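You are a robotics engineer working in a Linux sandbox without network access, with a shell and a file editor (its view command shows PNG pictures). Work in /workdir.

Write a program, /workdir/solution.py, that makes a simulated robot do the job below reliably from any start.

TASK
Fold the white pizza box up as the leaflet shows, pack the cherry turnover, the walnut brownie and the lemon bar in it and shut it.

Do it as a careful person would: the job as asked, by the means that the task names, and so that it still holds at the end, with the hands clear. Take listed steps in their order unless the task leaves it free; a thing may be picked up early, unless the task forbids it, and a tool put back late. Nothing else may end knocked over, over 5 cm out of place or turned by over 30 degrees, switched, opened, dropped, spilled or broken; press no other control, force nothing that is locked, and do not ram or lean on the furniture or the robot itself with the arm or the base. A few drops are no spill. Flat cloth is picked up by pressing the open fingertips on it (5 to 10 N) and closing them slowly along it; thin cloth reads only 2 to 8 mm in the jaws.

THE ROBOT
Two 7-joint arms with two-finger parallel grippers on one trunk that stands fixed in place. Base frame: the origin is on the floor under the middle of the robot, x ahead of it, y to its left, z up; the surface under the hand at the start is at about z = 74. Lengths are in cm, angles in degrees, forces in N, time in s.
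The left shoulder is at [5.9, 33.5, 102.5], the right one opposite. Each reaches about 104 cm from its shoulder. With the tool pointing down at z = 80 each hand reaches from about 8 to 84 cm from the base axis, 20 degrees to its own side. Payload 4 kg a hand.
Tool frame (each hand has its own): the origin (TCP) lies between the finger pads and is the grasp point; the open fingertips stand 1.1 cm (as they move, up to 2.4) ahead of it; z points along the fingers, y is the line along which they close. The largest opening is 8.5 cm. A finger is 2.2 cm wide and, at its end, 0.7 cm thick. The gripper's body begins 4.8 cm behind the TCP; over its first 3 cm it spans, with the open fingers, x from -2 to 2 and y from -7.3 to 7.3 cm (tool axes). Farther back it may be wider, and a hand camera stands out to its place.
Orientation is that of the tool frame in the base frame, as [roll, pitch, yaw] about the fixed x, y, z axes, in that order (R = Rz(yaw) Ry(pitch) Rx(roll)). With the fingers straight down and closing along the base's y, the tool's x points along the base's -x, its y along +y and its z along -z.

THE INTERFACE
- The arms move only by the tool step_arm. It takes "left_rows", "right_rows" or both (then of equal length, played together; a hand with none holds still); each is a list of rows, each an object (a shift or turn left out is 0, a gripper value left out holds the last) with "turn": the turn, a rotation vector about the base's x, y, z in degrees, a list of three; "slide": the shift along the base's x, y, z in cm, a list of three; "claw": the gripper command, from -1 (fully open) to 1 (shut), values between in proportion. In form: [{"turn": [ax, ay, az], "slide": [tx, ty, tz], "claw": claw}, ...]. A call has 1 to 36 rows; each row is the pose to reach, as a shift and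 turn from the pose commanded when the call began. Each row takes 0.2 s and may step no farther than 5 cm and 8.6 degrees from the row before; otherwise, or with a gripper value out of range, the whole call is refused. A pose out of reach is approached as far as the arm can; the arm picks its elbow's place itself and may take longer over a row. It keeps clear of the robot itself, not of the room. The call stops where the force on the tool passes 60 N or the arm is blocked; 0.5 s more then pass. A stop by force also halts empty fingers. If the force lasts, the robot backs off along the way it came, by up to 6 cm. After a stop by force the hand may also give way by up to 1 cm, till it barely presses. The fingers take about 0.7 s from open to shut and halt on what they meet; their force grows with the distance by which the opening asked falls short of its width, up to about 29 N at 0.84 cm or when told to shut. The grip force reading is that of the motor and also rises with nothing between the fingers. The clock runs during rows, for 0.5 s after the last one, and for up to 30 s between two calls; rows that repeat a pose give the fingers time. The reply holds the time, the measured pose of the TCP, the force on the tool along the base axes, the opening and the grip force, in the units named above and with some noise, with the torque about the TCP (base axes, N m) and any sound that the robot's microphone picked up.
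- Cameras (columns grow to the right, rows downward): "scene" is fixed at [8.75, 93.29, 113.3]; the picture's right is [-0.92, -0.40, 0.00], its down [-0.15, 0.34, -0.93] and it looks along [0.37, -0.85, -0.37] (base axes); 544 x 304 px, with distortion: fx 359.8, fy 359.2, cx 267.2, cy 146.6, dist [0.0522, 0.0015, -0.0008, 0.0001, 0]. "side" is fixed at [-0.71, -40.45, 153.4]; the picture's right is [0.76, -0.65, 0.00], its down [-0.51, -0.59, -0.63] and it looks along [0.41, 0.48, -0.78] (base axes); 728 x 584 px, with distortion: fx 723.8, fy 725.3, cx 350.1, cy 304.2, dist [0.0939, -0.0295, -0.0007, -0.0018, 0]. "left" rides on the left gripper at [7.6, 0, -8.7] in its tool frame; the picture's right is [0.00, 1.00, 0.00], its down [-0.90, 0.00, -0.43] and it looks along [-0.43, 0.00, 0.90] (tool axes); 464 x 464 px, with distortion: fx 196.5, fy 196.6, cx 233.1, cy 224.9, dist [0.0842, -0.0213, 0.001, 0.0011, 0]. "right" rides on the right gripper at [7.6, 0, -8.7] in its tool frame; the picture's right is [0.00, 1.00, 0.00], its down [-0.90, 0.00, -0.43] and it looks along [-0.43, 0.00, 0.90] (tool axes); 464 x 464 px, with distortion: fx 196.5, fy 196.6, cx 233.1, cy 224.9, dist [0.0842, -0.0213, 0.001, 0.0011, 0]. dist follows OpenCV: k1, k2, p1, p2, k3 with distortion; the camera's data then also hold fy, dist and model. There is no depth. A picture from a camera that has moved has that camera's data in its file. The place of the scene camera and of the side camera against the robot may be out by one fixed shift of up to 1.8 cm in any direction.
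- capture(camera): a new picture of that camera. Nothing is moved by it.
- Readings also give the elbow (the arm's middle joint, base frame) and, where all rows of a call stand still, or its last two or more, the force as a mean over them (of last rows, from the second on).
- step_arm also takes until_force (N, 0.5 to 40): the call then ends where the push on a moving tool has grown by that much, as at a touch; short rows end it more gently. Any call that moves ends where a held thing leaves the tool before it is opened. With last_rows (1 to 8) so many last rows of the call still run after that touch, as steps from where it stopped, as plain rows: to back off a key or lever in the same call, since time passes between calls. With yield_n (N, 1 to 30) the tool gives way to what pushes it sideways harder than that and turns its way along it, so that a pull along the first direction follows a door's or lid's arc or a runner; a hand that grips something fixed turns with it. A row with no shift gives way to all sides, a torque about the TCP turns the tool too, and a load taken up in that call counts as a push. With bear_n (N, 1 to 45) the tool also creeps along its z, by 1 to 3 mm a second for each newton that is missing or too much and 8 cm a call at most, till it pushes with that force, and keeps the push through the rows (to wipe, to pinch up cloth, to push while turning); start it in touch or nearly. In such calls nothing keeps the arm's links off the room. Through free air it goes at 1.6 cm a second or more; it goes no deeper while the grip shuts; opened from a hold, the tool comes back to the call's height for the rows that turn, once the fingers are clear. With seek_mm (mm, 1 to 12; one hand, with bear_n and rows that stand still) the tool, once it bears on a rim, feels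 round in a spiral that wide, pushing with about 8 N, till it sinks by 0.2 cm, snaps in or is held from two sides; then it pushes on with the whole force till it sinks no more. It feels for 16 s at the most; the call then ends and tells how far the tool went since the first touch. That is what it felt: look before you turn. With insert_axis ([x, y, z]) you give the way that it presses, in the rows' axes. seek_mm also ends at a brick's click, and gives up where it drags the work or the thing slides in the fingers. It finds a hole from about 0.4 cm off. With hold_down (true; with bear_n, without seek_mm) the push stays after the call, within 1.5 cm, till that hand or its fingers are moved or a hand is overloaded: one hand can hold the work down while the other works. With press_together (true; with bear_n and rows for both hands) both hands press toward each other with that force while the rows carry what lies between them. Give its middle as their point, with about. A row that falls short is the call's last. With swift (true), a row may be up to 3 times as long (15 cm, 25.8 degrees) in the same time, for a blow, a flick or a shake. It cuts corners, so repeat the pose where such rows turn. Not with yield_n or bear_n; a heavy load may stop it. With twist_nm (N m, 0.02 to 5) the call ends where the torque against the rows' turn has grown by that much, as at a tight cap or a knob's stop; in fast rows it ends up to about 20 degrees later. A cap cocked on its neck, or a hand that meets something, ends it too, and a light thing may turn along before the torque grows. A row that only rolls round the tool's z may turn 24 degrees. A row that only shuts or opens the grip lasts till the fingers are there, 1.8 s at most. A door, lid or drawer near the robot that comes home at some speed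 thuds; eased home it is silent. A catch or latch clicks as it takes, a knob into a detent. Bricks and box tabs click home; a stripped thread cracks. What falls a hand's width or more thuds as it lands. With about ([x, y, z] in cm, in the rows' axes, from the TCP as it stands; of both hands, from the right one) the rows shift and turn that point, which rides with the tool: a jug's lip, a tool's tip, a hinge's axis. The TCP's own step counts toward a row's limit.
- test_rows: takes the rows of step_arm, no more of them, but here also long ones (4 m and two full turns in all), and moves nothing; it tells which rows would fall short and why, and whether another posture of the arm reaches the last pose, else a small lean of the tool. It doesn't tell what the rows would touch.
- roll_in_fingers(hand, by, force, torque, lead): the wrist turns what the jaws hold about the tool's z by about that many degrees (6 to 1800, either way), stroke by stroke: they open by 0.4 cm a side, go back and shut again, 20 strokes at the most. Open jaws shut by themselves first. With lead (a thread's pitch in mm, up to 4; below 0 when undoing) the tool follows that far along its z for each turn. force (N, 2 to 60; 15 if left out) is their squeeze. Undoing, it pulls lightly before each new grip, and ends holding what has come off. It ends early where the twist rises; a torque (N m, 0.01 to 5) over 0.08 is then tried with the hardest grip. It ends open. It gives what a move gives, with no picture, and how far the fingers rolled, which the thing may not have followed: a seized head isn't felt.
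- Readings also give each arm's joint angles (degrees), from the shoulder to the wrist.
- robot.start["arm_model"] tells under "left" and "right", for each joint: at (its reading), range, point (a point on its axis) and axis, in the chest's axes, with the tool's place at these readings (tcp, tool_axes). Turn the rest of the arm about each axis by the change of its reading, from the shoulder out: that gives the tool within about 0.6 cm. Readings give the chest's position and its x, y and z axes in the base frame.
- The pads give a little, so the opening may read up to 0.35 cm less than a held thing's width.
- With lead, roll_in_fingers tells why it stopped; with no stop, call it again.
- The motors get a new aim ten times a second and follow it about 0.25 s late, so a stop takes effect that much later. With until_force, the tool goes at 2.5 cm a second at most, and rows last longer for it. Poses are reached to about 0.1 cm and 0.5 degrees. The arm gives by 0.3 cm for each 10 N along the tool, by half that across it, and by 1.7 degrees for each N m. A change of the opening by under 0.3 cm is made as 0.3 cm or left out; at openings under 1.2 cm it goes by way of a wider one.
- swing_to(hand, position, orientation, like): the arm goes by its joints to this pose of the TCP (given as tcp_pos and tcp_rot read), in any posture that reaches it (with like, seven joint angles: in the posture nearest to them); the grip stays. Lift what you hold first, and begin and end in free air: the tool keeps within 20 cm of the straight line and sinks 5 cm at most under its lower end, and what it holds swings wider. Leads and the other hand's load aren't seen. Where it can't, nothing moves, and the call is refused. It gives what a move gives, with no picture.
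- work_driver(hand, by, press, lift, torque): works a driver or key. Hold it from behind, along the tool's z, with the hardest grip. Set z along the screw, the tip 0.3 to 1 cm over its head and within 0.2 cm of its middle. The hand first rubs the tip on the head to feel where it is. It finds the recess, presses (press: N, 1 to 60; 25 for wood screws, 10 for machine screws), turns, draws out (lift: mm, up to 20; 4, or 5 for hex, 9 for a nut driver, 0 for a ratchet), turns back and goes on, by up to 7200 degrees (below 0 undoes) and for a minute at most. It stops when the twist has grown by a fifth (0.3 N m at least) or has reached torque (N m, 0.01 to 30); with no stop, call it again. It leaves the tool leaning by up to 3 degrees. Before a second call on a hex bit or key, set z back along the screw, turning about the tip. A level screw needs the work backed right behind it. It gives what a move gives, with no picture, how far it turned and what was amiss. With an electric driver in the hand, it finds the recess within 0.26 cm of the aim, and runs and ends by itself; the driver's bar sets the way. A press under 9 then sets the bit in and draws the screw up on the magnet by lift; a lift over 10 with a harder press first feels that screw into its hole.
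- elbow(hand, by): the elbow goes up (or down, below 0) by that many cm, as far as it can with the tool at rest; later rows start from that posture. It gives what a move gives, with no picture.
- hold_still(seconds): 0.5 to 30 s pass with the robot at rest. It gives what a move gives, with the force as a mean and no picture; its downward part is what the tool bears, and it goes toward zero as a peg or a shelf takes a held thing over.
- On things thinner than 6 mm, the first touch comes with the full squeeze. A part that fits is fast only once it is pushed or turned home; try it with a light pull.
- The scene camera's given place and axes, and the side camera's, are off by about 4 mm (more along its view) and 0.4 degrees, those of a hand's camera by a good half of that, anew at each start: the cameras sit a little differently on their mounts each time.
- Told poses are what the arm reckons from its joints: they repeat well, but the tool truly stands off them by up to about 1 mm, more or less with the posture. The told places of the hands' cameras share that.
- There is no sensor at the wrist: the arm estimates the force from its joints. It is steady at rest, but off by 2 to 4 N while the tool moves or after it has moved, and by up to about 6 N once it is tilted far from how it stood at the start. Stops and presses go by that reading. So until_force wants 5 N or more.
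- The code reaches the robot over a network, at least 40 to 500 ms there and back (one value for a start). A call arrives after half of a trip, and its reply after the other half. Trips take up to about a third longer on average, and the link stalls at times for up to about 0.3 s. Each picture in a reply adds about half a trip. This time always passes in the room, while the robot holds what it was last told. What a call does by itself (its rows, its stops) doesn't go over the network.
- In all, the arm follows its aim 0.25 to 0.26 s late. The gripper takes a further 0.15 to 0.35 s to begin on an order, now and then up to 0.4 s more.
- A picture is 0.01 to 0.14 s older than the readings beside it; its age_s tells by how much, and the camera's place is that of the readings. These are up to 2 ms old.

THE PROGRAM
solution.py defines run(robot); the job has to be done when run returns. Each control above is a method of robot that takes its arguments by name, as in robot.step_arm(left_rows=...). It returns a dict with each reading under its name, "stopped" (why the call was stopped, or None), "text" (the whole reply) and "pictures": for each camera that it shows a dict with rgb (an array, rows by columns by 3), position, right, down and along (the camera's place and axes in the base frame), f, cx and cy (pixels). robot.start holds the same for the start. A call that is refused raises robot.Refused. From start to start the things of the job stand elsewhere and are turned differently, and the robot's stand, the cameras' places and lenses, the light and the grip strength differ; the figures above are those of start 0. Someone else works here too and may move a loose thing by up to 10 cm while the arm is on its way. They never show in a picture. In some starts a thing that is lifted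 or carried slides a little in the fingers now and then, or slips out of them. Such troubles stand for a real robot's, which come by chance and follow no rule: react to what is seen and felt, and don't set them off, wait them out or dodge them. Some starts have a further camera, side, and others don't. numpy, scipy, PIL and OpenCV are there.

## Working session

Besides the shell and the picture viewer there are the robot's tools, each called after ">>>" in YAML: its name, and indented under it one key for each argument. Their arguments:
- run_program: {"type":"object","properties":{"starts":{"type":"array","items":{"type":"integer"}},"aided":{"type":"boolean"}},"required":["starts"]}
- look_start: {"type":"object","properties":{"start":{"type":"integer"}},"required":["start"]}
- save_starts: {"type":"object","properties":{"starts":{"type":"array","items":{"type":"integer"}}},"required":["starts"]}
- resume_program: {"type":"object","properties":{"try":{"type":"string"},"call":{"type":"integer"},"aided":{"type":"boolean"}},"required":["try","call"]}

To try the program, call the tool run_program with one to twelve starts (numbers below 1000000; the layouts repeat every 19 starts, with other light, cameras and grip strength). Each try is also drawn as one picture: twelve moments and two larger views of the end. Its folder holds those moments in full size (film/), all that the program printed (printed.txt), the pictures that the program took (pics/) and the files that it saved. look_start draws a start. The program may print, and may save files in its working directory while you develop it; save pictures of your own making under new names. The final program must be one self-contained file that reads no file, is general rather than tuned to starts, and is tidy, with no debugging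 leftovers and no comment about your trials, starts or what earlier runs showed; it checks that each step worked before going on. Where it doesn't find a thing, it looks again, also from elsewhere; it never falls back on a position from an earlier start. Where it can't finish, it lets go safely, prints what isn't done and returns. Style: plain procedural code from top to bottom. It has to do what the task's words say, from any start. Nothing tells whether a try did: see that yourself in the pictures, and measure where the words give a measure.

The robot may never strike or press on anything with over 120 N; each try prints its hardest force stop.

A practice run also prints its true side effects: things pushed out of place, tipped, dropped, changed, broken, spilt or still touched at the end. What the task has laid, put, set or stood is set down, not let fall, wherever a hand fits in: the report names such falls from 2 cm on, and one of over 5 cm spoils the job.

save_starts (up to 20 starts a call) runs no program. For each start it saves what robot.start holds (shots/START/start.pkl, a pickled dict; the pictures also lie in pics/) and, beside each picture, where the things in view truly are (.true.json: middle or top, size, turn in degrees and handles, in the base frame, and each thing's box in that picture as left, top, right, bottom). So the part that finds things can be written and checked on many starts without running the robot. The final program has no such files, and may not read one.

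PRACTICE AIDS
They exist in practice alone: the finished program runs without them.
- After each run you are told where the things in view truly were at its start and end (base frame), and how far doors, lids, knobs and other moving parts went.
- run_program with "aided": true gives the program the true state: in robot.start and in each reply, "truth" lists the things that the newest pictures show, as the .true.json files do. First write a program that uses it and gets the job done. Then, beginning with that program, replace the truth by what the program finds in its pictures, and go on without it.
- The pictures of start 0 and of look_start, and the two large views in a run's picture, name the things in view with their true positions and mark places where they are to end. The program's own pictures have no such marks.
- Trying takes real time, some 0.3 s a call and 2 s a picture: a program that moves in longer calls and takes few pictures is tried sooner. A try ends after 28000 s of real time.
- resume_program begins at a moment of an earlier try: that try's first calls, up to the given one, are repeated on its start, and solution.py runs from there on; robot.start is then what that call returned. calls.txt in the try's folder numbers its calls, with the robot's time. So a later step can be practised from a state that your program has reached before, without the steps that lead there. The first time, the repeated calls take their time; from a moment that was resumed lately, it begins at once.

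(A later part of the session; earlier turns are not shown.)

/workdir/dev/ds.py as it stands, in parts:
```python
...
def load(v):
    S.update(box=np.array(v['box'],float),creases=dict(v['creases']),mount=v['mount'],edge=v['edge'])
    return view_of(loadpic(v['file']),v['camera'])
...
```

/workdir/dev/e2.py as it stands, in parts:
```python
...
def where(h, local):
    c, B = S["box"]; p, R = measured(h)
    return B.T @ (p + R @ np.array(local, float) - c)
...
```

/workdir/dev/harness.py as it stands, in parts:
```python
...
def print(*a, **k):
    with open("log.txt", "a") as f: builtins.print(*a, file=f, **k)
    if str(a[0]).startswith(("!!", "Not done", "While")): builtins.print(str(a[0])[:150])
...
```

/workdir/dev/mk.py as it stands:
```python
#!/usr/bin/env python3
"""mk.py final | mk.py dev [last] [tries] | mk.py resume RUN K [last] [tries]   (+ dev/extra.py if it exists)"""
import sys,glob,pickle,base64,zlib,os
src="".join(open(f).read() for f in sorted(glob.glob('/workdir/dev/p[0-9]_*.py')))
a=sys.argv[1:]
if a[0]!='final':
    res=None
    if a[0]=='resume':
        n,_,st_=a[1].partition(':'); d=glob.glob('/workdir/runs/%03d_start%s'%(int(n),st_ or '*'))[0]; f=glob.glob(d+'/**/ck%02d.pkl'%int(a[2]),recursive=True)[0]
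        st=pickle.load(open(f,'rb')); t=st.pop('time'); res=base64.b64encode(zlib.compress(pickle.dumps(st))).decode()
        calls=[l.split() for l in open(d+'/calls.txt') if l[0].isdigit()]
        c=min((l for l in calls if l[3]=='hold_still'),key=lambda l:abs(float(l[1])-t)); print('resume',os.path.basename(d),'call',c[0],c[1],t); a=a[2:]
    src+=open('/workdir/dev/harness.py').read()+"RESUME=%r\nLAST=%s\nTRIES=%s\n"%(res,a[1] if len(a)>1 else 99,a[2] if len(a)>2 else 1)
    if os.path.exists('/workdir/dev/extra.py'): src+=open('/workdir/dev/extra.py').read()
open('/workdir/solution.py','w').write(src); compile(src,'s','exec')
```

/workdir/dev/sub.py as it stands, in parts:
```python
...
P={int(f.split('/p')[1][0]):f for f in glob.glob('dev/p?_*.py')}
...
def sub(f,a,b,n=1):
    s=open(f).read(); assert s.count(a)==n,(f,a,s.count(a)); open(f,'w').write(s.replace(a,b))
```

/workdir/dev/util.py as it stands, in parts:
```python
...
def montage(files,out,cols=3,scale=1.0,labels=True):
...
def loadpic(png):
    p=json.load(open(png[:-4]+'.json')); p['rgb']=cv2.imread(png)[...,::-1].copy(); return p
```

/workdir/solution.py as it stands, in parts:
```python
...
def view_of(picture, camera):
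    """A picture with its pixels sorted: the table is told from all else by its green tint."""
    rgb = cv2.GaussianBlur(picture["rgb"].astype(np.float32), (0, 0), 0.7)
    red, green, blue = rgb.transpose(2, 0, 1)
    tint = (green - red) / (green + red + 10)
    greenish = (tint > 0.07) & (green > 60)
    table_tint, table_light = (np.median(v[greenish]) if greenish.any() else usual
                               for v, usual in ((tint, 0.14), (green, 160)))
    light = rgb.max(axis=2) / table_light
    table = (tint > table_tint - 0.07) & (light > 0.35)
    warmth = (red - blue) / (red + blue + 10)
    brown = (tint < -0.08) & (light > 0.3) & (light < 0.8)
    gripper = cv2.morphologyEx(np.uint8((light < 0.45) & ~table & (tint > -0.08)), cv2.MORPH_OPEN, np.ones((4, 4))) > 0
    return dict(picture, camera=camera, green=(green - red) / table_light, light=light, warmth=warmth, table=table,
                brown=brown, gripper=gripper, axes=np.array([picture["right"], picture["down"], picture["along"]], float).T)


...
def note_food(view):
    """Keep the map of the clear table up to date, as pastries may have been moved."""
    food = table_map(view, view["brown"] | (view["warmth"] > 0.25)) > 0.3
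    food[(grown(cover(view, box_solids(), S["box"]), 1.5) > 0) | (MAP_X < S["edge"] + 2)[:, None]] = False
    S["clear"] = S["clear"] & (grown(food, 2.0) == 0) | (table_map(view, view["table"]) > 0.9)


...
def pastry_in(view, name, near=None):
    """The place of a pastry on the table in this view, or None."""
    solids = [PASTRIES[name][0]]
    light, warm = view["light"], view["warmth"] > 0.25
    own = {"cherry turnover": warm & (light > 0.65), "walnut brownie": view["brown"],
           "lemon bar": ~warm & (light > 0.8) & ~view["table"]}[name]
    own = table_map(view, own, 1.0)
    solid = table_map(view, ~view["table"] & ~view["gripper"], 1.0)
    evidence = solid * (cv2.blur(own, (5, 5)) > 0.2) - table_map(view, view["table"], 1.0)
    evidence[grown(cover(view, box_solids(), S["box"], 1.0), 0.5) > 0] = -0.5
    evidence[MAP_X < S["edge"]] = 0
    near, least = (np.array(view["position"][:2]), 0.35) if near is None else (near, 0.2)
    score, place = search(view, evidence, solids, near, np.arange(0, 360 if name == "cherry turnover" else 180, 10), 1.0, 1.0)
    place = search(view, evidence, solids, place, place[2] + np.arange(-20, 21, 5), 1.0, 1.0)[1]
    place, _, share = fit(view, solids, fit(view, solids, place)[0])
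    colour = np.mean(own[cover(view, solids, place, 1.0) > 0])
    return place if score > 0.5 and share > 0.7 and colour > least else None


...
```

```bash
cd /workdir && cat dev/sub.py && python3 - <<'EOF'
import sys; sys.path.insert(0,'dev')
from sub import *
sub(P[3],'''    """A picture with its pixels sorted: the table is told from all else by its green tint."""
    rgb = cv2.GaussianBlur(picture["rgb"].astype(np.float32), (0, 0), 0.7)
    red, green, blue = rgb.transpose(2, 0, 1)
    tint = (green - red) / (green + red + 10)
    greenish = (tint > 0.07) & (green > 60)
    table_tint, table_light = (np.median(v[greenish]) if greenish.any() else usual
                               for v, usual in ((tint, 0.14), (green, 160)))
    light = rgb.max(axis=2) / table_light
    table = (tint > table_tint - 0.07) & (light > 0.35)
    warmth = (red - blue) / (red + blue + 10)
    brown = (tint < -0.08) & (light > 0.3) & (light < 0.8)
    gripper = cv2.morphologyEx(np.uint8((light < 0.45) & ~table & (tint > -0.08)), cv2.MORPH_OPEN, np.ones((4, 4))) > 0
''','''    """A picture with its pixels sorted. The table is the greenest thing in sight; all colours are
    measured against it, which takes out the camera's brightness and colour cast."""
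    rgb = cv2.GaussianBlur(picture["rgb"].astype(np.float32), (0, 0), 0.7)
    red, green, blue = rgb.transpose(2, 0, 1)
    tint, warmth = (green - red) / (green + red + 10), (red - blue) / (red + blue + 10)
    greenish = (tint > np.clip(np.percentile(tint * (green > 60), 98) - 0.08, 0.04, 0.11)) & (green > 60)
    table_tint, table_warmth, table_light = (np.median(v[greenish]) if greenish.any() else usual
                                             for v, usual in ((tint, 0.14), (warmth, -0.1), (green, 160)))
    tint, warmth, light = tint - table_tint, warmth - table_warmth, rgb.max(axis=2) / table_light
    table = (tint > -0.07) & (light > 0.35)
    brown = (tint < -0.22) & (light > 0.3) & (light < 0.8)
    gripper = cv2.morphologyEx(np.uint8((light < 0.45) & ~table & (tint > -0.22)), cv2.MORPH_OPEN, np.ones((4, 4))) > 0
''')
sub(P[5],'(view["warmth"] > 0.25)) > 0.3','(view["warmth"] > 0.35)) > 0.3')
sub(P[5],'view["light"], view["warmth"] > 0.25','view["light"], view["warmth"] > 0.35')
EOF
cp solution.py /tmp/solution_065.py; python3 dev/mk.py final; cp solution.py /tmp/new.py; cp dev/bak/final_065.py solution.py; diff /tmp/new.py solution.py
cat > dev/t15.py <<'EOF'
import sys,glob,json,re; sys.path.insert(0,'dev')
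from util import *
from multiprocessing import Pool
cv2.setNumThreads(1)
Gs=[]
for f in ('dev/bak/final_065.py','/tmp/new.py'):
    G={}; exec(open(f).read(),G); G['S'].update(mount={},edge=20,box=np.array([95.,80,0]),creases=dict.fromkeys(G['PANELS'],0))
    G['box_solids']=lambda *a:[np.array([[0,0,0],[1,0,0],[0,1,0.]])]
    Gs.append(G)
def one(r):
    p=loadpic(r['f']); out=[]
    for G in Gs:
        v=G['view_of'](p,'right')
        # keep the search near the thing, as the box is not masked here
        X,Y=np.meshgrid(G['MAP_X'],G['MAP_Y'],indexing='ij'); keep=np.hypot(X-r['true'][0],Y-r['true'][1])<9
        s0=G['search']; G['search']=lambda view,ev,*a:s0(view,np.where(keep,ev,-0.5),*a)
        try: pl=G['pastry_in'](v,r['n'])
        except Exception as e: pl=None
        G['search']=s0
        if pl is None: out.append((np.nan,np.nan))
        else: out.append((np.hypot(*(pl[:2]-r['true'][:2])),abs((pl[2]-r['true'][2]+90)%180-90)))
    return out
if __name__=='__main__':
    rows=pickle.load(open('/tmp/cols.pkl','rb'))
    res=np.array(Pool(4).map(one,rows)); pickle.dump(res,open('/tmp/res15.pkl','wb'))
    for n in ('walnut brownie','lemon bar','cherry turnover'):
        k=np.array([r['n']==n for r in rows]); a=res[k]
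        print(n,len(a),'found old/new',np.isfinite(a[:,:,0]).sum(0),'err med',np.nanmedian(a,0).round(2).tolist(),'p95',np.nanpercentile(a,95,axis=0).round(2).tolist())
    for r,a in zip(rows,res):
        if np.isfinite(a[0,0])!=np.isfinite(a[1,0]) : print(r['f'],r['n'],a.round(2).tolist())
EOF
time OMP_NUM_THREADS=1 python3 dev/t15.py
```

```text
import glob
P={int(f.split('/p')[1][0]):f for f in glob.glob('dev/p?_*.py')}
H='dev/harness.py'
def sub(f,a,b,n=1):
    s=open(f).read(); assert s.count(a)==n,(f,a,s.count(a)); open(f,'w').write(s.replace(a,b))
110,111c110
<     """A picture with its pixels sorted. The table is the greenest thing in sight; all colours are
<     measured against it, which takes out the camera's brightness and colour cast."""
---
>     """A picture with its pixels sorted: the table is told from all else by its green tint."""
114,121c113,121
<     tint, warmth = (green - red) / (green + red + 10), (red - blue) / (red + blue + 10)
<     greenish = (tint > np.clip(np.percentile(tint * (green > 60), 98) - 0.08, 0.04, 0.11)) & (green > 60)
<     table_tint, table_warmth, table_light = (np.median(v[greenish]) if greenish.any() else usual
<                                              for v, usual in ((tint, 0.14), (warmth, -0.1), (green, 160)))
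<     tint, warmth, light = tint - table_tint, warmth - table_warmth, rgb.max(axis=2) / table_light
<     table = (tint > -0.07) & (light > 0.35)
<     brown = (tint < -0.22) & (light > 0.3) & (light < 0.8)
<     gripper = cv2.morphologyEx(np.uint8((light < 0.45) & ~table & (tint > -0.22)), cv2.MORPH_OPEN, np.ones((4, 4))) > 0
---
>     tint = (green - red) / (green + red + 10)
>     greenish = (tint > 0.07) & (green > 60)
>     table_tint, table_light = (np.median(v[greenish]) if greenish.any() else usual
>                                for v, usual in ((tint, 0.14), (green, 160)))
>     light = rgb.max(axis=2) / table_light
>     table = (tint > table_tint - 0.07) & (light > 0.35)
>     warmth = (red - blue) / (red + blue + 10)
>     brown = (tint < -0.08) & (light > 0.3) & (light < 0.8)
>     gripper = cv2.morphologyEx(np.uint8((light < 0.45) & ~table & (tint > -0.08)), cv2.MORPH_OPEN, np.ones((4, 4))) > 0
505c505
<     food = table_map(view, view["brown"] | (view["warmth"] > 0.35)) > 0.3
---
>     food = table_map(view, view["brown"] | (view["warmth"] > 0.25)) > 0.3
618c618
<     light, warm = view["light"], view["warmth"] > 0.35
---
>     light, warm = view["light"], view["warmth"] > 0.25
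walnut brownie 253 found old/new [229 253] err med [[0.25, 0.58], [0.23, 0.59]] p95 [[0.57, 2.55], [0.55, 2.51]]
lemon bar 199 found old/new [199 199] err med [[0.27, 0.76], [0.27, 0.73]] p95 [[0.63, 6.96], [0.63, 7.0]]
cherry turnover 164 found old/new [164 164] err med [[0.29, 0.47], [0.29, 0.45]] p95 [[0.53, 1.87], [0.53, 1.87]]
runs/043_start108/pics/196_right.png walnut brownie [[nan, nan], [0.11, 0.34]]
runs/043_start108/pics/200_right.png walnut brownie [[nan, nan], [0.13, 0.3]]
runs/065_start238/pics/186_right.png walnut brownie [[nan, nan], [0.23, 2.07]]
runs/065_start238/pics/190_right.png walnut brownie [[nan, nan], [0.29, 0.39]]
runs/065_start238/pics/203_right.png walnut brownie [[nan, nan], [0.22, 0.65]]
runs/065_start238/pics/368_right.png walnut brownie [[nan, nan], [0.19, 1.58]]
runs/065_start238/pics/394_right.png walnut brownie [[nan, nan], [0.2, 1.58]]
runs/065_start238/pics/397_right.png walnut brownie [[nan, nan], [0.12, 0.58]]
runs/065_start238/pics/407_right.png walnut brownie [[nan, nan], [0.26, 2.0]]
runs/065_start238/pics/420_right.png walnut brownie [[nan, nan], [0.19, 0.64]]
runs/065_start238/pics/423_right.png walnut brownie [[nan, nan], [0.13, 0.43]]
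runs/065_start238/pics/433_right.png walnut brownie [[nan, nan], [0.27, 2.12]]
runs/065_start238/pics/446_right.png walnut brownie [[nan, nan], [0.19, 1.52]]
runs/065_start238/pics/449_right.png walnut brownie [[nan, nan], [0.11, 0.61]]
runs/065_start238/pics/458_right.png walnut brownie [[nan, nan], [0.26, 0.5]]
runs/065_start238/pics/472_right.png walnut brownie [[nan, nan], [0.17, 1.54]]
runs/065_start238/pics/475_right.png walnut brownie [[nan, nan], [0.15, 0.38]]
runs/065_start238/pics/484_right.png walnut brownie [[nan, nan], [0.25, 0.46]]
runs/065_start238/pics/497_right.png walnut brownie [[nan, nan], [0.2, 0.83]]
runs/065_start238/pics/500_right.png walnut brownie [[nan, nan], [0.13, 0.44]]
runs/065_start238/pics/510_right.png walnut brownie [[nan, nan], [0.28, 1.01]]
runs/065_start238/pics/523_right.png walnut brownie [[nan, nan], [0.2, 1.58]]
runs/065_start238/pics/526_right.png walnut brownie [[nan, nan], [0.15, 0.53]]
runs/065_start238/pics/535_right.png walnut brownie [[nan, nan], [0.28, 0.55]]
real	1m52.409s
user	3m23.813s
sys	0m3.194s
```

```bash
cd /workdir && cat > dev/t16.py <<'EOF'
import sys,glob,json,re; sys.path.insert(0,'dev')
from util import *
from multiprocessing import Pool
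cv2.setNumThreads(1)
Gs=[]
for f in ('dev/bak/final_065.py','/tmp/new.py'):
    G={}; exec(open(f).read(),G); G['S'].update(mount={}); Gs.append(G)
def masks(f):
    p=loadpic(f); a,b=[G['view_of'](p,'right') for G in Gs]
    return p,[(a['table'],b['table']),(a['gripper'],b['gripper']),(a['brown']|(a['warmth']>0.25),b['brown']|(b['warmth']>0.35))]
def one(f):
    return [v for x,y in masks(f)[1] for v in ((x&~y).mean(),(y&~x).mean())]
if __name__=='__main__':
    fs=[r[2] for r in pickle.load(open('/tmp/tints.pkl','rb'))]
    res=np.array(Pool(4).map(one,fs,chunksize=20))*100
    np.set_printoptions(suppress=True)
    print('table lost, gained; gripper lost, gained; food lost, gained (% of the picture)'); print(np.percentile(res,[50,95,99,100],axis=0).round(2))
    ims=[]
    for k in range(6):
        hand=[i for i in np.argsort(-res[:,k]) if fs[i].endswith(('left.png','right.png'))]
        f=fs[hand[0]]; print(k,f,res[hand[0]].round(2)); p,m=masks(f); x,y=m[k//2]; im=p['rgb'][...,::-1].copy(); im[x&~y]=(0,0,255); im[y&~x]=(255,0,0); ims.append(im)
    montage(ims,'/tmp/m.png',3)
EOF
time OMP_NUM_THREADS=1 python3 dev/t16.py
```

```text
table lost, gained; gripper lost, gained; food lost, gained (% of the picture)
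[[ 0.    0.    0.    0.02  0.    0.  ]
 [ 0.02  0.01  0.28  1.22  0.58  0.64]
 [ 0.11  0.13  0.79  5.93  2.    2.23]
 [ 1.11  1.98  2.48 19.96  6.55  8.99]]
0 runs/065_start246/pics/513_right.png [1.11 0.   0.   0.16 0.   0.17]
1 runs/065_start245/pics/260_right.png [0.01 1.98 0.02 0.98 0.39 0.  ]
2 runs/048_start211/pics/383_left.png [0.   0.   2.48 0.09 0.   0.05]
3 runs/047_start205/pics/046_right.png [ 0.    0.01  0.2  19.96  4.59  0.  ]
4 runs/047_start205/pics/053_right.png [ 0.    0.01  0.34 17.92  6.55  0.  ]
5 runs/048_start211/pics/543_right.png [0.   0.   0.18 0.01 0.   4.25]
real	1m21.639s
user	2m21.808s
sys	0m15.332s
```

View /tmp/m.png

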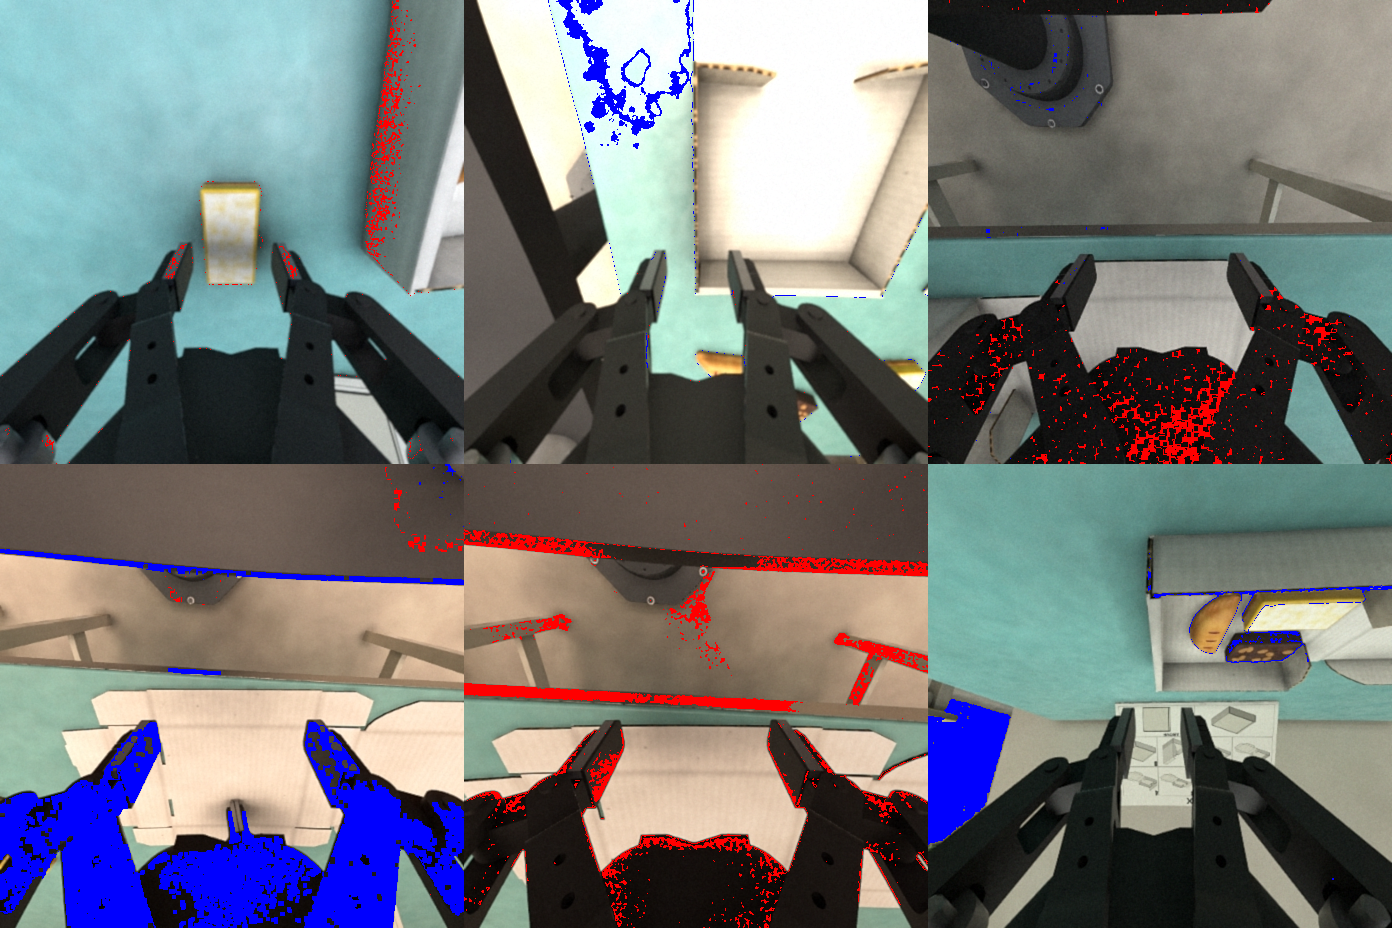

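```bash
cd /workdir && python3 - <<'EOF'
import sys; sys.path.insert(0,'dev')
from sub import *
sub(P[3],'''    gripper = cv2.morphologyEx(np.uint8((light < 0.45) & ~table & (tint > -0.22)), cv2.MORPH_OPEN, np.ones((4, 4))) > 0
''','''    black = (light < 0.2) | (light < 0.45) & ~table & (tint > -0.22)
    gripper = cv2.morphologyEx(np.uint8(black), cv2.MORPH_OPEN, np.ones((4, 4))) > 0
''')
EOF
python3 dev/mk.py final; cp solution.py /tmp/new.py; cp dev/bak/final_065.py solution.py
OMP_NUM_THREADS=1 python3 dev/t15.py | head -5; OMP_NUM_THREADS=1 python3 dev/t16.py; cat runs/065_start246/printed.txt; ls runs/065_start246/pics/*.png | sed 's/.*\///' | tr '\n' ' '
```

```text
walnut brownie 253 found old/new [229 253] err med [[0.25, 0.58], [0.23, 0.6]] p95 [[0.57, 2.55], [0.55, 2.51]]
lemon bar 199 found old/new [199 199] err med [[0.27, 0.76], [0.27, 0.73]] p95 [[0.63, 6.96], [0.63, 7.0]]
cherry turnover 164 found old/new [164 164] err med [[0.29, 0.47], [0.29, 0.45]] p95 [[0.53, 1.87], [0.53, 1.87]]
runs/043_start108/pics/196_right.png walnut brownie [[nan, nan], [0.11, 0.34]]
runs/043_start108/pics/200_right.png walnut brownie [[nan, nan], [0.13, 0.21]]
table lost, gained; gripper lost, gained; food lost, gained (% of the picture)
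[[ 0.    0.    0.    0.04  0.    0.  ]
 [ 0.02  0.01  0.17  1.48  0.58  0.64]
 [ 0.11  0.13  0.63  6.75  2.    2.23]
 [ 1.11  1.98  1.95 26.06  6.55  8.99]]
0 runs/065_start246/pics/513_right.png [1.11 0.   0.   0.16 0.   0.17]
1 runs/065_start245/pics/260_right.png [0.01 1.98 0.02 0.99 0.39 0.  ]
2 runs/065_start238/pics/190_right.png [0.   0.   1.95 0.   0.   4.22]
3 runs/047_start205/pics/053_right.png [ 0.    0.01  0.34 26.06  6.55  0.  ]
4 runs/047_start205/pics/053_right.png [ 0.    0.01  0.34 26.06  6.55  0.  ]
5 runs/048_start211/pics/543_right.png [0.   0.   0.06 0.03 0.   4.25]
While raising the front wall: something lies in the way of the fingers.
While packing the lemon bar: the pastry has slipped out of the fingers.
While packing the lemon bar: the pastry has slipped out of the fingers.
The box is folded, packed and shut.
000_left.png 000_right.png 000_scene.png 000_side.png 009_left.png 013_left.png 017_left.png 022_right.png 026_right.png 030_right.png 036_right.png 048_left.png 052_left.png 069_left.png 076_right.png 084_right.png 089_right.png 100_left.png 103_left.png 120_left.png 127_right.png 137_left.png 153_left.png 158_left.png 168_right.png 183_right.png 186_right.png 189_right.png 201_right.png 209_right.png 213_left.png 223_right.png 226_right.png 239_right.png 266_right.png 271_left.png 282_right.png 290_right.png 295_right.png 305_left.png 308_left.png 321_left.png 327_right.png 337_left.png 340_left.png 353_left.png 359_right.png 369_left.png 372_left.png 385_left.png 390_right.png 393_right.png 396_right.png 399_right.png 412_right.png 416_right.png 419_right.png 422_right.png 425_right.png 438_right.png 442_right.png 445_right.png 448_right.png 451_right.png 473_right.png 476_right.png 479_right.png 482_right.png 503_right.png 506_right.png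 509_right.png 513_right.png 525_right.png 529_right.png 532_right.png 539_left.png 551_left.png 564_right.png 583_right.png 
```

View /tmp/m.png

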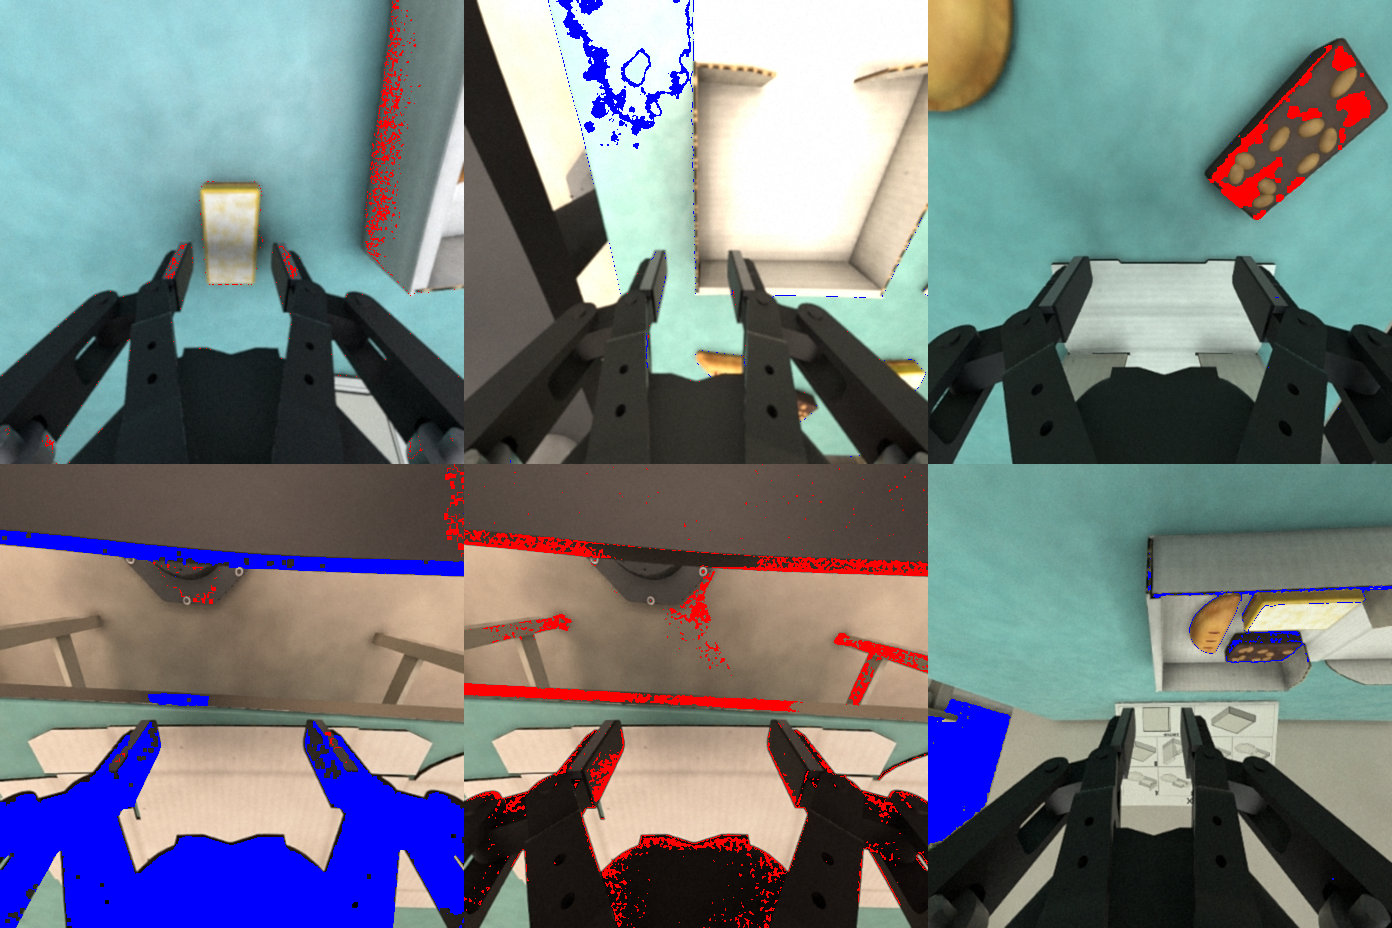

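```bash
cd /workdir && cat dev/p6_fold.py
```

```text
# ---------------------------------------------------------------- holding and moving the box

def press(hand, load):
    """Press straight down with the fingertips, which are just over the card, as hard as asked or as the arm will."""
    tare = force(hand)
    outward = unit((S[hand][0] - SHOULDER[hand]) * [1, 1, 0])
    go(hand, [(S[hand][0] - 0.5 * Z, S[hand][1], None)])
    for want in (load / 2, load, load, load):
        miss = want * Z - (force(hand) - tare)
        shift = -0.05 * miss - 0.02 * (miss[2] * outward + (miss @ outward) * Z)
        shift *= np.clip((3.0 - np.linalg.norm(pushed_back(hand))) / np.linalg.norm(shift), 0, 1)
        go(hand, [(S[hand][0] + shift, S[hand][1], None)], step=0.4)
    S["holder"] = hand
    if force(hand)[2] - tare[2] < 0.4 * load:
        raise Failed("the %s hand bears on nothing" % hand)


def hold(hand, point, R, load, level=0.0):
    """Hold the box down at a point of its floor or lid, or of a part at a higher level."""
    R = in_reach(hand, np.r_[point, level], R)
    hover(hand, point, R, height=level + 10)
    lower(hand, pose(np.r_[point, level + 1], R))
    press(hand, load)


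def release():
    hand, S["holder"] = S["holder"], None
    p = measured(hand)[0]
    go(hand, [(p + 0.1 * Z, S[hand][1], None), (p + Z, S[hand][1], None)], step=0.5)


def best_place(clear, reached):
    """Where the box suits a step best: these areas of its frame clear, these points in reach of an upright hand."""
    def cost(x, y):
        total = abs(x - 46) + 0.6 * abs(y - 8) + 10 * max(0, S["edge"] + 12 - x)
        for x0, x1, y0, y1 in clear:
            total += np.sum(~S["clear"][np.ix_((MAP_X > x + x0) & (MAP_X < x + x1), (MAP_Y > y + y0) & (MAP_Y < y + y1))])
        for hand, point in reached:
            distance = wrist_distance(hand, placed(np.r_[point, 32.5], (x, y, 0)))
            total += 40 * max(0, 26 - distance, distance - 71)
        return total

    best = min(((x, y) for x in range(30, 60) for y in range(4, 34)), key=lambda place: cost(*place))
    good = cost(*S["box"][:2]) < cost(*best) + 3 or np.linalg.norm(S["box"][:2] - best) < 0.7
    return None if good and abs(S["box"][2]) < 4 else np.r_[best, 0.0]


def place_box(clear, reached):
    """Slide the box by its near side to where the next step has room, if it is not there already."""
    target = best_place(clear, reached)
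    if target is None:
        return
    park("left")
    point = np.array([-9.15, -2, 2.4])
    R = in_reach("right", point, tool(-90), farthest=71)
    hover("right", point, R, 4.0)
    lower("right", pose(point, R, 4.0))
    go("right", [pose(point, R)] * 4)
    if not 0.12 < opening("right") < 0.7:
        raise Failed("the near side is not between the fingers")
    start = S["box"]
    go("right", [pose(point, R, frame=start + part * (target - start)) for part in np.linspace(0, 1, 16)[1:]], step=1.0)
    S["box"] = target
    set_opening("right", 3.5)
    hover("right", point, R, 4.0)
    if np.linalg.norm(S["box"][:2] - target[:2]) > 2 or abs(S["box"][2]) > 4:
        raise Failed("the box did not come along")


# ---------------------------------------------------------------- folding

EAR_BACK = -20       # the floor bends a side's ears back as the side is folded over


def inner_face(R, out):
    """From the fingertips' middle to the fingers' narrow face that looks against out, in tool axes."""
    return -np.sign(out @ R[:, 0]) * FACE * X


def behind_panel(crease, out, length, angle, R, under, bite=0.0):
    """The row that has the open fingers' narrow faces behind the edge of a panel that stands at this angle."""
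    cos, sin = np.cos(np.radians(angle)), np.sin(np.radians(angle))
    if angle < 90:
        off, z = length * cos + CARD * sin - bite, length * sin - CARD * cos - under
    else:
        off, z = (length - under) * cos + (CARD - bite) * sin, (length - under) * sin - (CARD - bite) * cos
    return pose(crease + off * out + (CARD + z) * Z, R, OPEN, inner_face(R, out))


def lift_edge(hand, crease, out, length, R, give):
    """Get a flat panel off the table. One finger pushes on its edge and lifts it by friction; then the hand
    swivels so that the other finger, still down at the table, takes it over, and rises with it.
    Returns whether it is felt there, its angle, the hand's sag and how far it aims into the edge."""
    along, half, lift = np.cross(Z, out), OPEN / 2 + 0.35, 0.62
    swivel, roll = 4.0, np.degrees(lift / (2 * half))

    def finger(first):
        return inner_face(R, out) + (1 if first else -1) * np.sign(along @ R[:, 1]) * half * Y

    def at(first, gap, z, swivelled, rolled):
        point = crease + (length + gap) * out + (1 if first else -1) * half * along + z * Z
        return pose(point, rot(Z, swivelled) @ rot(out, rolled) @ rot(along, 1) @ R, OPEN, finger(first))

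    lower(hand, at(True, 0.7, 0.6, swivel, 0))
    go(hand, [at(True, 0.5, -0.17, swivel, -1), at(True, -0.6, -0.17, swivel, -1)], step=0.2)
    bite = np.clip(0.6 + give - pushed_back(hand) @ out, 0.4, 1.3)
    go(hand, [at(True, -bite, -0.17, swivel, -1), at(True, -bite, 0.25, swivel, 0.4 * roll)], step=0.12, turn=1)
    sag = np.clip(0.25 - fingertip(hand, finger(True))[2], -0.3, 0.3)
    go(hand, [at(True, -bite, lift + sag, swivel, roll)], step=0.12, turn=1)
    sag = np.clip(sag + lift - fingertip(hand, finger(True))[2], -0.3, 0.4)
    bite += 0.05
    way = [at(True, -bite, lift + sag, swivel, roll), at(False, -bite, sag, -swivel, roll)]
    for z in np.arange(0.2, 0.45 * length, 0.2):
        left = np.interp(z / length, [0.15, 0.4], [1, 0])
        way.append(at(False, np.sqrt(length ** 2 - (z + lift) ** 2) - length - bite, z + sag, -swivel * left, roll * left))
    go(hand, way[:2], step=0.15, turn=1.3)
    go(hand, way[2:])
    return pushed_back(hand) @ out > 0.4 * give, np.degrees(np.arcsin((z + lift) / length)), sag, bite


def raise_panel(hand, crease, out, length, R, top, give=0.75):
    """Lift a flat panel and bend it up to the angle top; the fingers stay on it.
    A panel that is never felt may stand part way up already, so the last attempt goes on regardless."""
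    edge = crease + length * out
    for attempt in range(4):
        if attempt:
            go(hand, [(S[hand][0] + rot(Z, S["box"][2]) @ (2.0 * out), S[hand][1], None)])
        hover(hand, edge + 0.7 * out, R, OPEN, inner_face(R, out))
        lower(hand, pose(edge + 0.7 * out + 3.2 * Z, R, OPEN, inner_face(R, out)))
        check_room(hand, edge, out)
        felt, start, sag, bite = lift_edge(hand, crease, out, length, R, give + 0.07 * attempt)
        if felt:
            break
    way = []
    for angle in np.linspace(start + 3, top, int((top - start) / 4)):
        p, axes, _ = behind_panel(crease, out, length, angle, R, np.interp(angle, [35, 70], [0.62, 1.0]),
                                  np.interp(angle, [start, 60], [bite, 0.35]))
        way.append((p + np.interp(angle, [35, 90], [sag, 0]) * Z, axes, OPEN))
    go(hand, way)


def fold_panel(hand, name, y, length, R, top):
    """Fold a side, a wing or the flap. Card springs back to 0.6 of the angle it was kept at, so it goes to top."""
    _, (crease_x, _), out, _ = PANELS[name]
    crease, rest = np.array([crease_x, y, 0]), 0.6 * top
    ears = [ear for ear, panel in PANELS.items() if panel[0] == name]
    options = [{name: rest, **dict.fromkeys(ears, EAR_BACK)}, {name: 35}, {name: 0}]
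    expect({}, *options)
    raise_panel(hand, crease, out, length, R, top)
    aim = top
    for _ in range(3):
        touch = fingertip(hand, inner_face(R, out)) - crease - CARD * Z
        angle = np.degrees(np.arctan2(touch[2], touch @ out) + np.arcsin(CARD / np.hypot(touch[2], touch @ out)))
        if angle > top - 1.5:
            break
        aim += min(top - angle, 8)
        go(hand, [behind_panel(crease, out, length, aim, R, 1.0, 0.35)], step=0.2)
    wait(25)
    go(hand, [behind_panel(crease, out, length, a, R, 1.0) for a in np.arange(top, rest - 30, -8)])
    expect(*options)
    travel(hand, pose(crease + (length + 0.7) * out + 15 * Z, R, OPEN, inner_face(R, out)))
    likeliest(take(hand))
    if S["creases"][name] != rest:
        raise Failed("the %s does not stand" % name)
    release()


def fold_near_side():
    """The left hand folds a side that lies well to the left, so that the arms do not cross."""
    wrist = placed([-15.5, 0, 32.5], S["box"])
    if wrist[1] > 16 and wrist_distance("left", wrist) > 28:
        hold("right", (3, 0), tool(-180, 20, -70), 35)
        fold_panel("left", "near side", 0, 4.82, tool(0), 148)
    else:
        hold("left", (4, 0), tool(180, 15, 45), 35)
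        fold_panel("right", "near side", 0, 4.82, tool(0), 148)


BLANK_AREAS = [(-13.5, 15.5, -17, 34), (-10.5, 10.5, -24.5, -17)]


def fold_far_side():
    place_box(BLANK_AREAS + [(0, 23, -6, 6)], [("left", (16, 0))])
    park("left")
    hold("right", (-4, 0), tool(0, 15, -135), 35)
    fold_panel("left", "far side", 0, 4.82, tool(180), 148)


def fold_ear(hand, sign, way_y, R, top):
    """Swing an ear in with the shut fingers, which stand behind it like a post.
    They push low down, or the side would tip and wedge the ear against the floor."""
    corner = np.array([sign * 9.15, way_y * 9.3, 1.5])
    R = in_reach(hand, corner + 2 * sign * X, R, farthest=72)

    def post(angle, over=0.0):
        turn = rot(Z, sign * way_y * angle)
        along, behind = turn @ (way_y * Y), turn @ (sign * X)
        gap = CARD + FACE * abs(behind @ R[:, 0]) + 1.3 * abs(behind @ R[:, 1])
        return pose(corner + 3.8 * along + gap * behind + (over + np.interp(angle, [-42, -15], [0.9, 0])) * Z, R)

    travel(hand, post(-42, 6), 10)
    lower(hand, post(-42))
    go(hand, [post(angle) for angle in np.linspace(-42, top, 24)])
    wait(10)
    go(hand, [post(angle) for angle in np.linspace(top, 55, 9)])


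def fold_ears(hand, end, R, top):
    """Fold in both ears at one end, and once more any that is then seen to stick out."""
    way_y, rest = 1 if end == "back" else -1, 0.58 * top
    names = {sign: "%s%s ear" % (side, end) for sign, side in SIDE.items()}
    angles = (rest, 20, EAR_BACK)
    expect({}, *({names[-1]: a, names[1]: b} for a in angles for b in angles))
    point = np.array([0, way_y * 14, 14])
    hover(hand, point, in_reach(hand, point, R), OPEN, height=14)
    out = list(names)
    for _ in range(3):
        for sign in out:
            fold_ear(hand, sign, way_y, R, top)
            S["creases"][names[sign]] = rest
        hover(hand, point, in_reach(hand, point, R), OPEN, height=14)
        out = [sign for sign in names if S["creases"][names[sign]] != rest]
        if not out:
            return
    raise Failed("one of the %s ears is not folded in" % end)


def place_for_walls():
    place_box(BLANK_AREAS + [(0, 16, -15, 15)], [("left", (-13, 12)), ("right", (11, -12))])


def fold_back_ears():
    place_for_walls()
    park("left")
    hold("right", (0, -5), tool(-270, 20, -90), 25)
    fold_ears("left", "back", tool(270), 165)
    release()


def hold_behind_front():
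    if S["holder"] != "left":
        place_for_walls()
        park("right")
        hold("left", (0, 5), tool(270, 20, 90), 35)


def fold_front_ears():
    hold_behind_front()
    fold_ears("right", "front", tool(-270), 146)


def raise_front():
    """Stand the front wall up and bend its inner part over, which then springs half way back."""
    hold_behind_front()
    R = tool(-270)
    raise_panel("right", np.array([0, -9.65, 0]), -Y, 10.22, R, 88, give=0.55)
    expect(dict(front=50, rim=30, inner=5), dict(front=0, rim=0, inner=0))
    over = [pose([0, -9.35, 4.94] + rot(X, -angle) @ [0, -CARD, 4.2], R, OPEN, inner_face(R, -Y))
            for angle in np.arange(5, 86, 5)]
    go("right", over)
    go("right", over[::-2] + [pose([0, -16, 10.5], R, OPEN, inner_face(R, -Y))])
    travel("right", pose([0, -20, 14], R, OPEN))
    likeliest(take("right"))
    if S["creases"]["front"] == 0:
        raise Failed("the front wall is still flat")


def outer_finger(y, z, tilt, width=4.0):
    """The right hand astride the front wall, with the outer finger's pad at this place."""
    return pose([0, y, z], tool(0, tilt, -90), width, -width / 2 * Y)


def roll_inner_wall():
    """Push the front wall upright with one finger while the other rolls the inner wall down behind it.
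    That finger closes in as it goes past the wall's edge, to keep it down and to push it home from low down."""
    hold_behind_front()
    travel("right", outer_finger(-18, 3.4, 50), 16)
    go("right", [outer_finger(-9.6, 3.8, 50)], step=0.6)
    way = (3.0, 30, 4.0), (2.6, 18, 4.0), (2.4, 9, 3.65), (2.2, 0, 3.3), (1.5, 0, 2.95), (0.75, 0, 2.6)
    go("right", [outer_finger(-9.45, z, tilt, width) for z, tilt, width in way], step=0.25, turn=3)
    go("right", [outer_finger(-9.5, 0.75, 0, width) for width in (2.1, 1.6) for _ in range(4)])


def pinch_wall():
    """Pinch the inner wall no harder than it takes to bring its tabs over their slots."""
    for width in (0.85, 0.5, 0.15):
        go("right", [outer_finger(-9.7, 1.0, 0, 0.85)[:2] + (width,)] * 7)
        if opening("right") > 3.5:
            raise Failed("the inner wall has sprung up between the fingers")
        if opening("right") < 1.02:
            return


def press_tabs_home():
    """The left hand presses on the wall's top, and the right one eases its pinch so that the tabs can sink."""
    R = tool(180, 20, 30)
    go("left", [pose([3, 4, 9], tool(270, 20, 90)), pose([7, -2, 8], tool(225, 25, 45)), pose([7, -9.25, 8], R)])
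    for attempt in range(3):
        if attempt:
            pinch_wall()
        lower("left", pose([7, -9.25, 6.3], R))
        press("left", 50)
        set_opening("right", 1.6)
        release()
        if S["clicks"] >= 2:
            break
    go("left", [pose([7, -9.25, 9], R), pose([7, 4, 12], R)])
    set_opening("right", 4.5)
    travel("right", pose([0, -9.3, 12], tool(0), 4.5))


def lock_front():
    """The wall counts as locked once its tabs are heard to click and it is seen to stand. Its top is then pressed flat."""
    locked, sprung = dict(front=90, rim=88, inner=92), dict(front=53, rim=54, inner=42)
    if S["clicks"] < 2:
        roll_inner_wall()
        expect(sprung, locked, dict(front=52, rim=27, inner=58))
        pinch_wall()
        release()
        press_tabs_home()
    expect(locked if S["clicks"] else sprung, locked, sprung)
    park("left")
    look_over("right", -6, tool(0))
    if not S["clicks"] or S["creases"]["front"] != 90:
        S["clicks"] = 0
        raise Failed("the front wall's tabs have not caught")
    park("right")
    hold("left", (-4, -9.25), tool(270), 52, level=5.1)
    release()


BOX_AREAS = [(-13.5, 10.5, -12.5, 41)]


def fold_far_wing():
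    place_box(BOX_AREAS + [(0, 22, 19, 31)], [("left", (15, 25))])
    park("left")
    hold("right", (-2.5, 24.5), tool(0, 20, -110), 35)
    fold_panel("left", "far wing", 25, 4.12, tool(180), 146)


def fold_near_wing():
    place_box(BOX_AREAS, [("left", (-14.7, 25))])
    park("left")
    hold("right", (2.5, 24.5), tool(-180, 20, -70), 35)
    fold_panel("left", "near wing", 25, 4.12, tool(0), 146)


def fold_flap():
    park("left")
    hold("right", (0, 19.5), tool(0, 15, -110), 35)
    fold_panel("left", "flap", 32.8, 3.9, tool(270), 136)
```

```bash
cd /workdir && python3 - <<'EOF'
import sys; sys.path.insert(0,'dev')
from util import *
d='runs/065_start246/pics/'
montage([d+x+'.png' for x in ('183_right','186_right','189_right','201_right','223_right','226_right')],'/tmp/m.png',3)
EOF
sed -n 184,204p runs/065_start246/calls.txt | cut -c1-200
```

```text
184 479.5 s step_arm
185 487.1 s step_arm
186 488.3 s hold_still
187 488.4 s capture
188 492.1 s step_arm
189 493.3 s hold_still
190 493.4 s capture
191 496.1 s step_arm
192 498.8 s step_arm
193 500.4 s step_arm
194 501.7 s step_arm
195 504.0 s step_arm
196 509.1 s step_arm
197 512.5 s step_arm
198 516.6 s step_arm
199 519.6 s step_arm
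200 521.1 s step_arm
201 522.2 s hold_still
202 522.4 s capture
203 531.1 s step_arm
204 534.6 s step_arm
```

View /tmp/m.png

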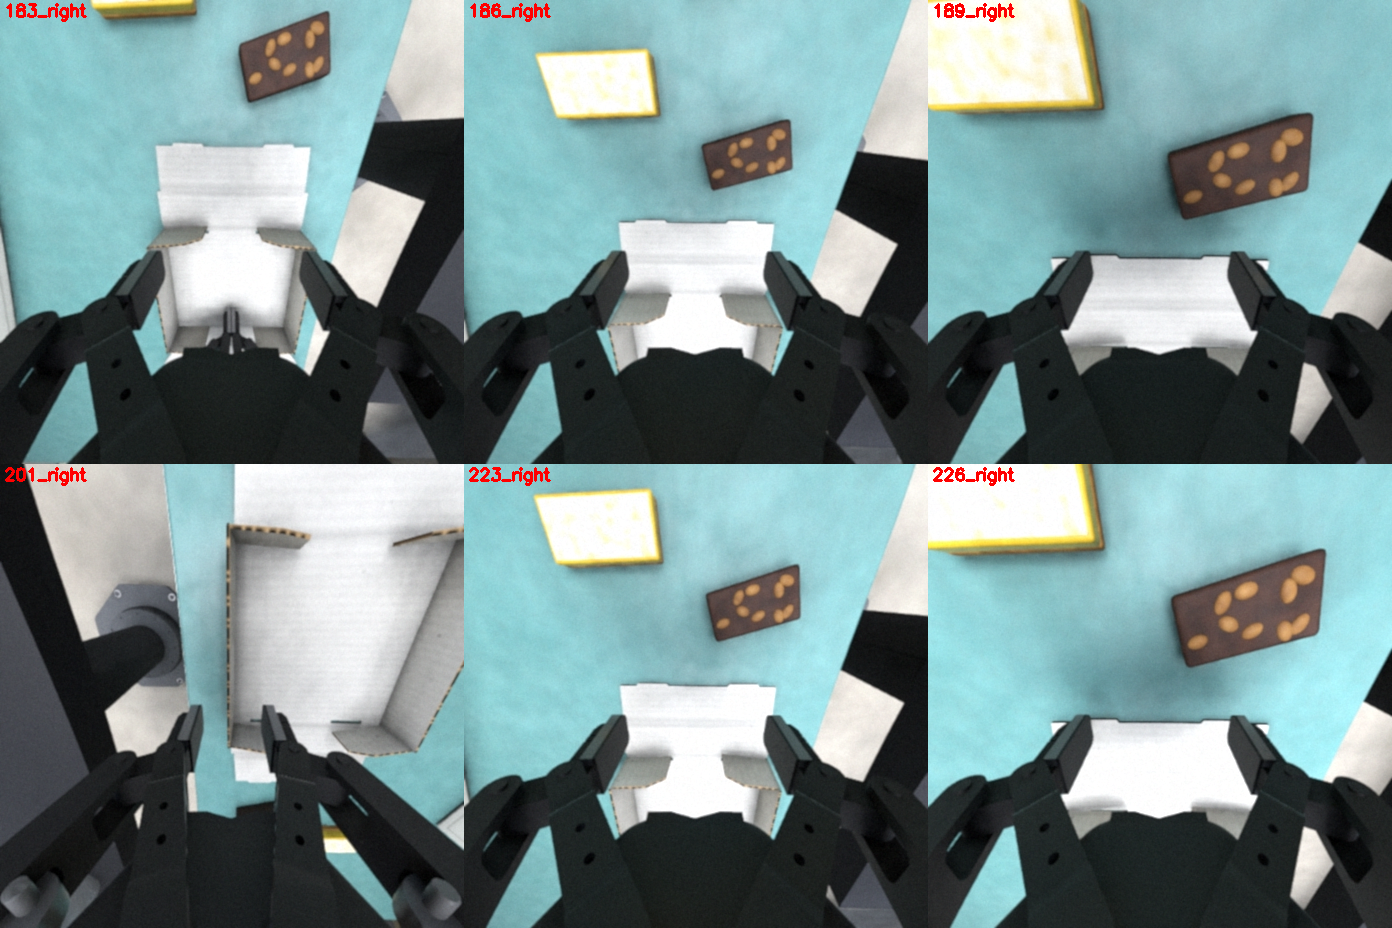

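```bash
cd /workdir && python3 dev/mk.py final && OMP_NUM_THREADS=1 timeout 500 python3 dev/mock.py 2>&1 | tail -5; cp solution.py dev/bak/final_066.py; wc solution.py; python3 -m pyflakes solution.py 2>/dev/null
```

```text
While packing the lemon bar: the lemon bar is not to be seen.
While packing the lemon bar: the lemon bar is not to be seen.
While packing the lemon bar: the lemon bar is not to be seen.
Not done: packing the lemon bar, shutting the lid.
mock ended: t=1038 calls=488 real=14
 1317  7955 58955 solution.py
```

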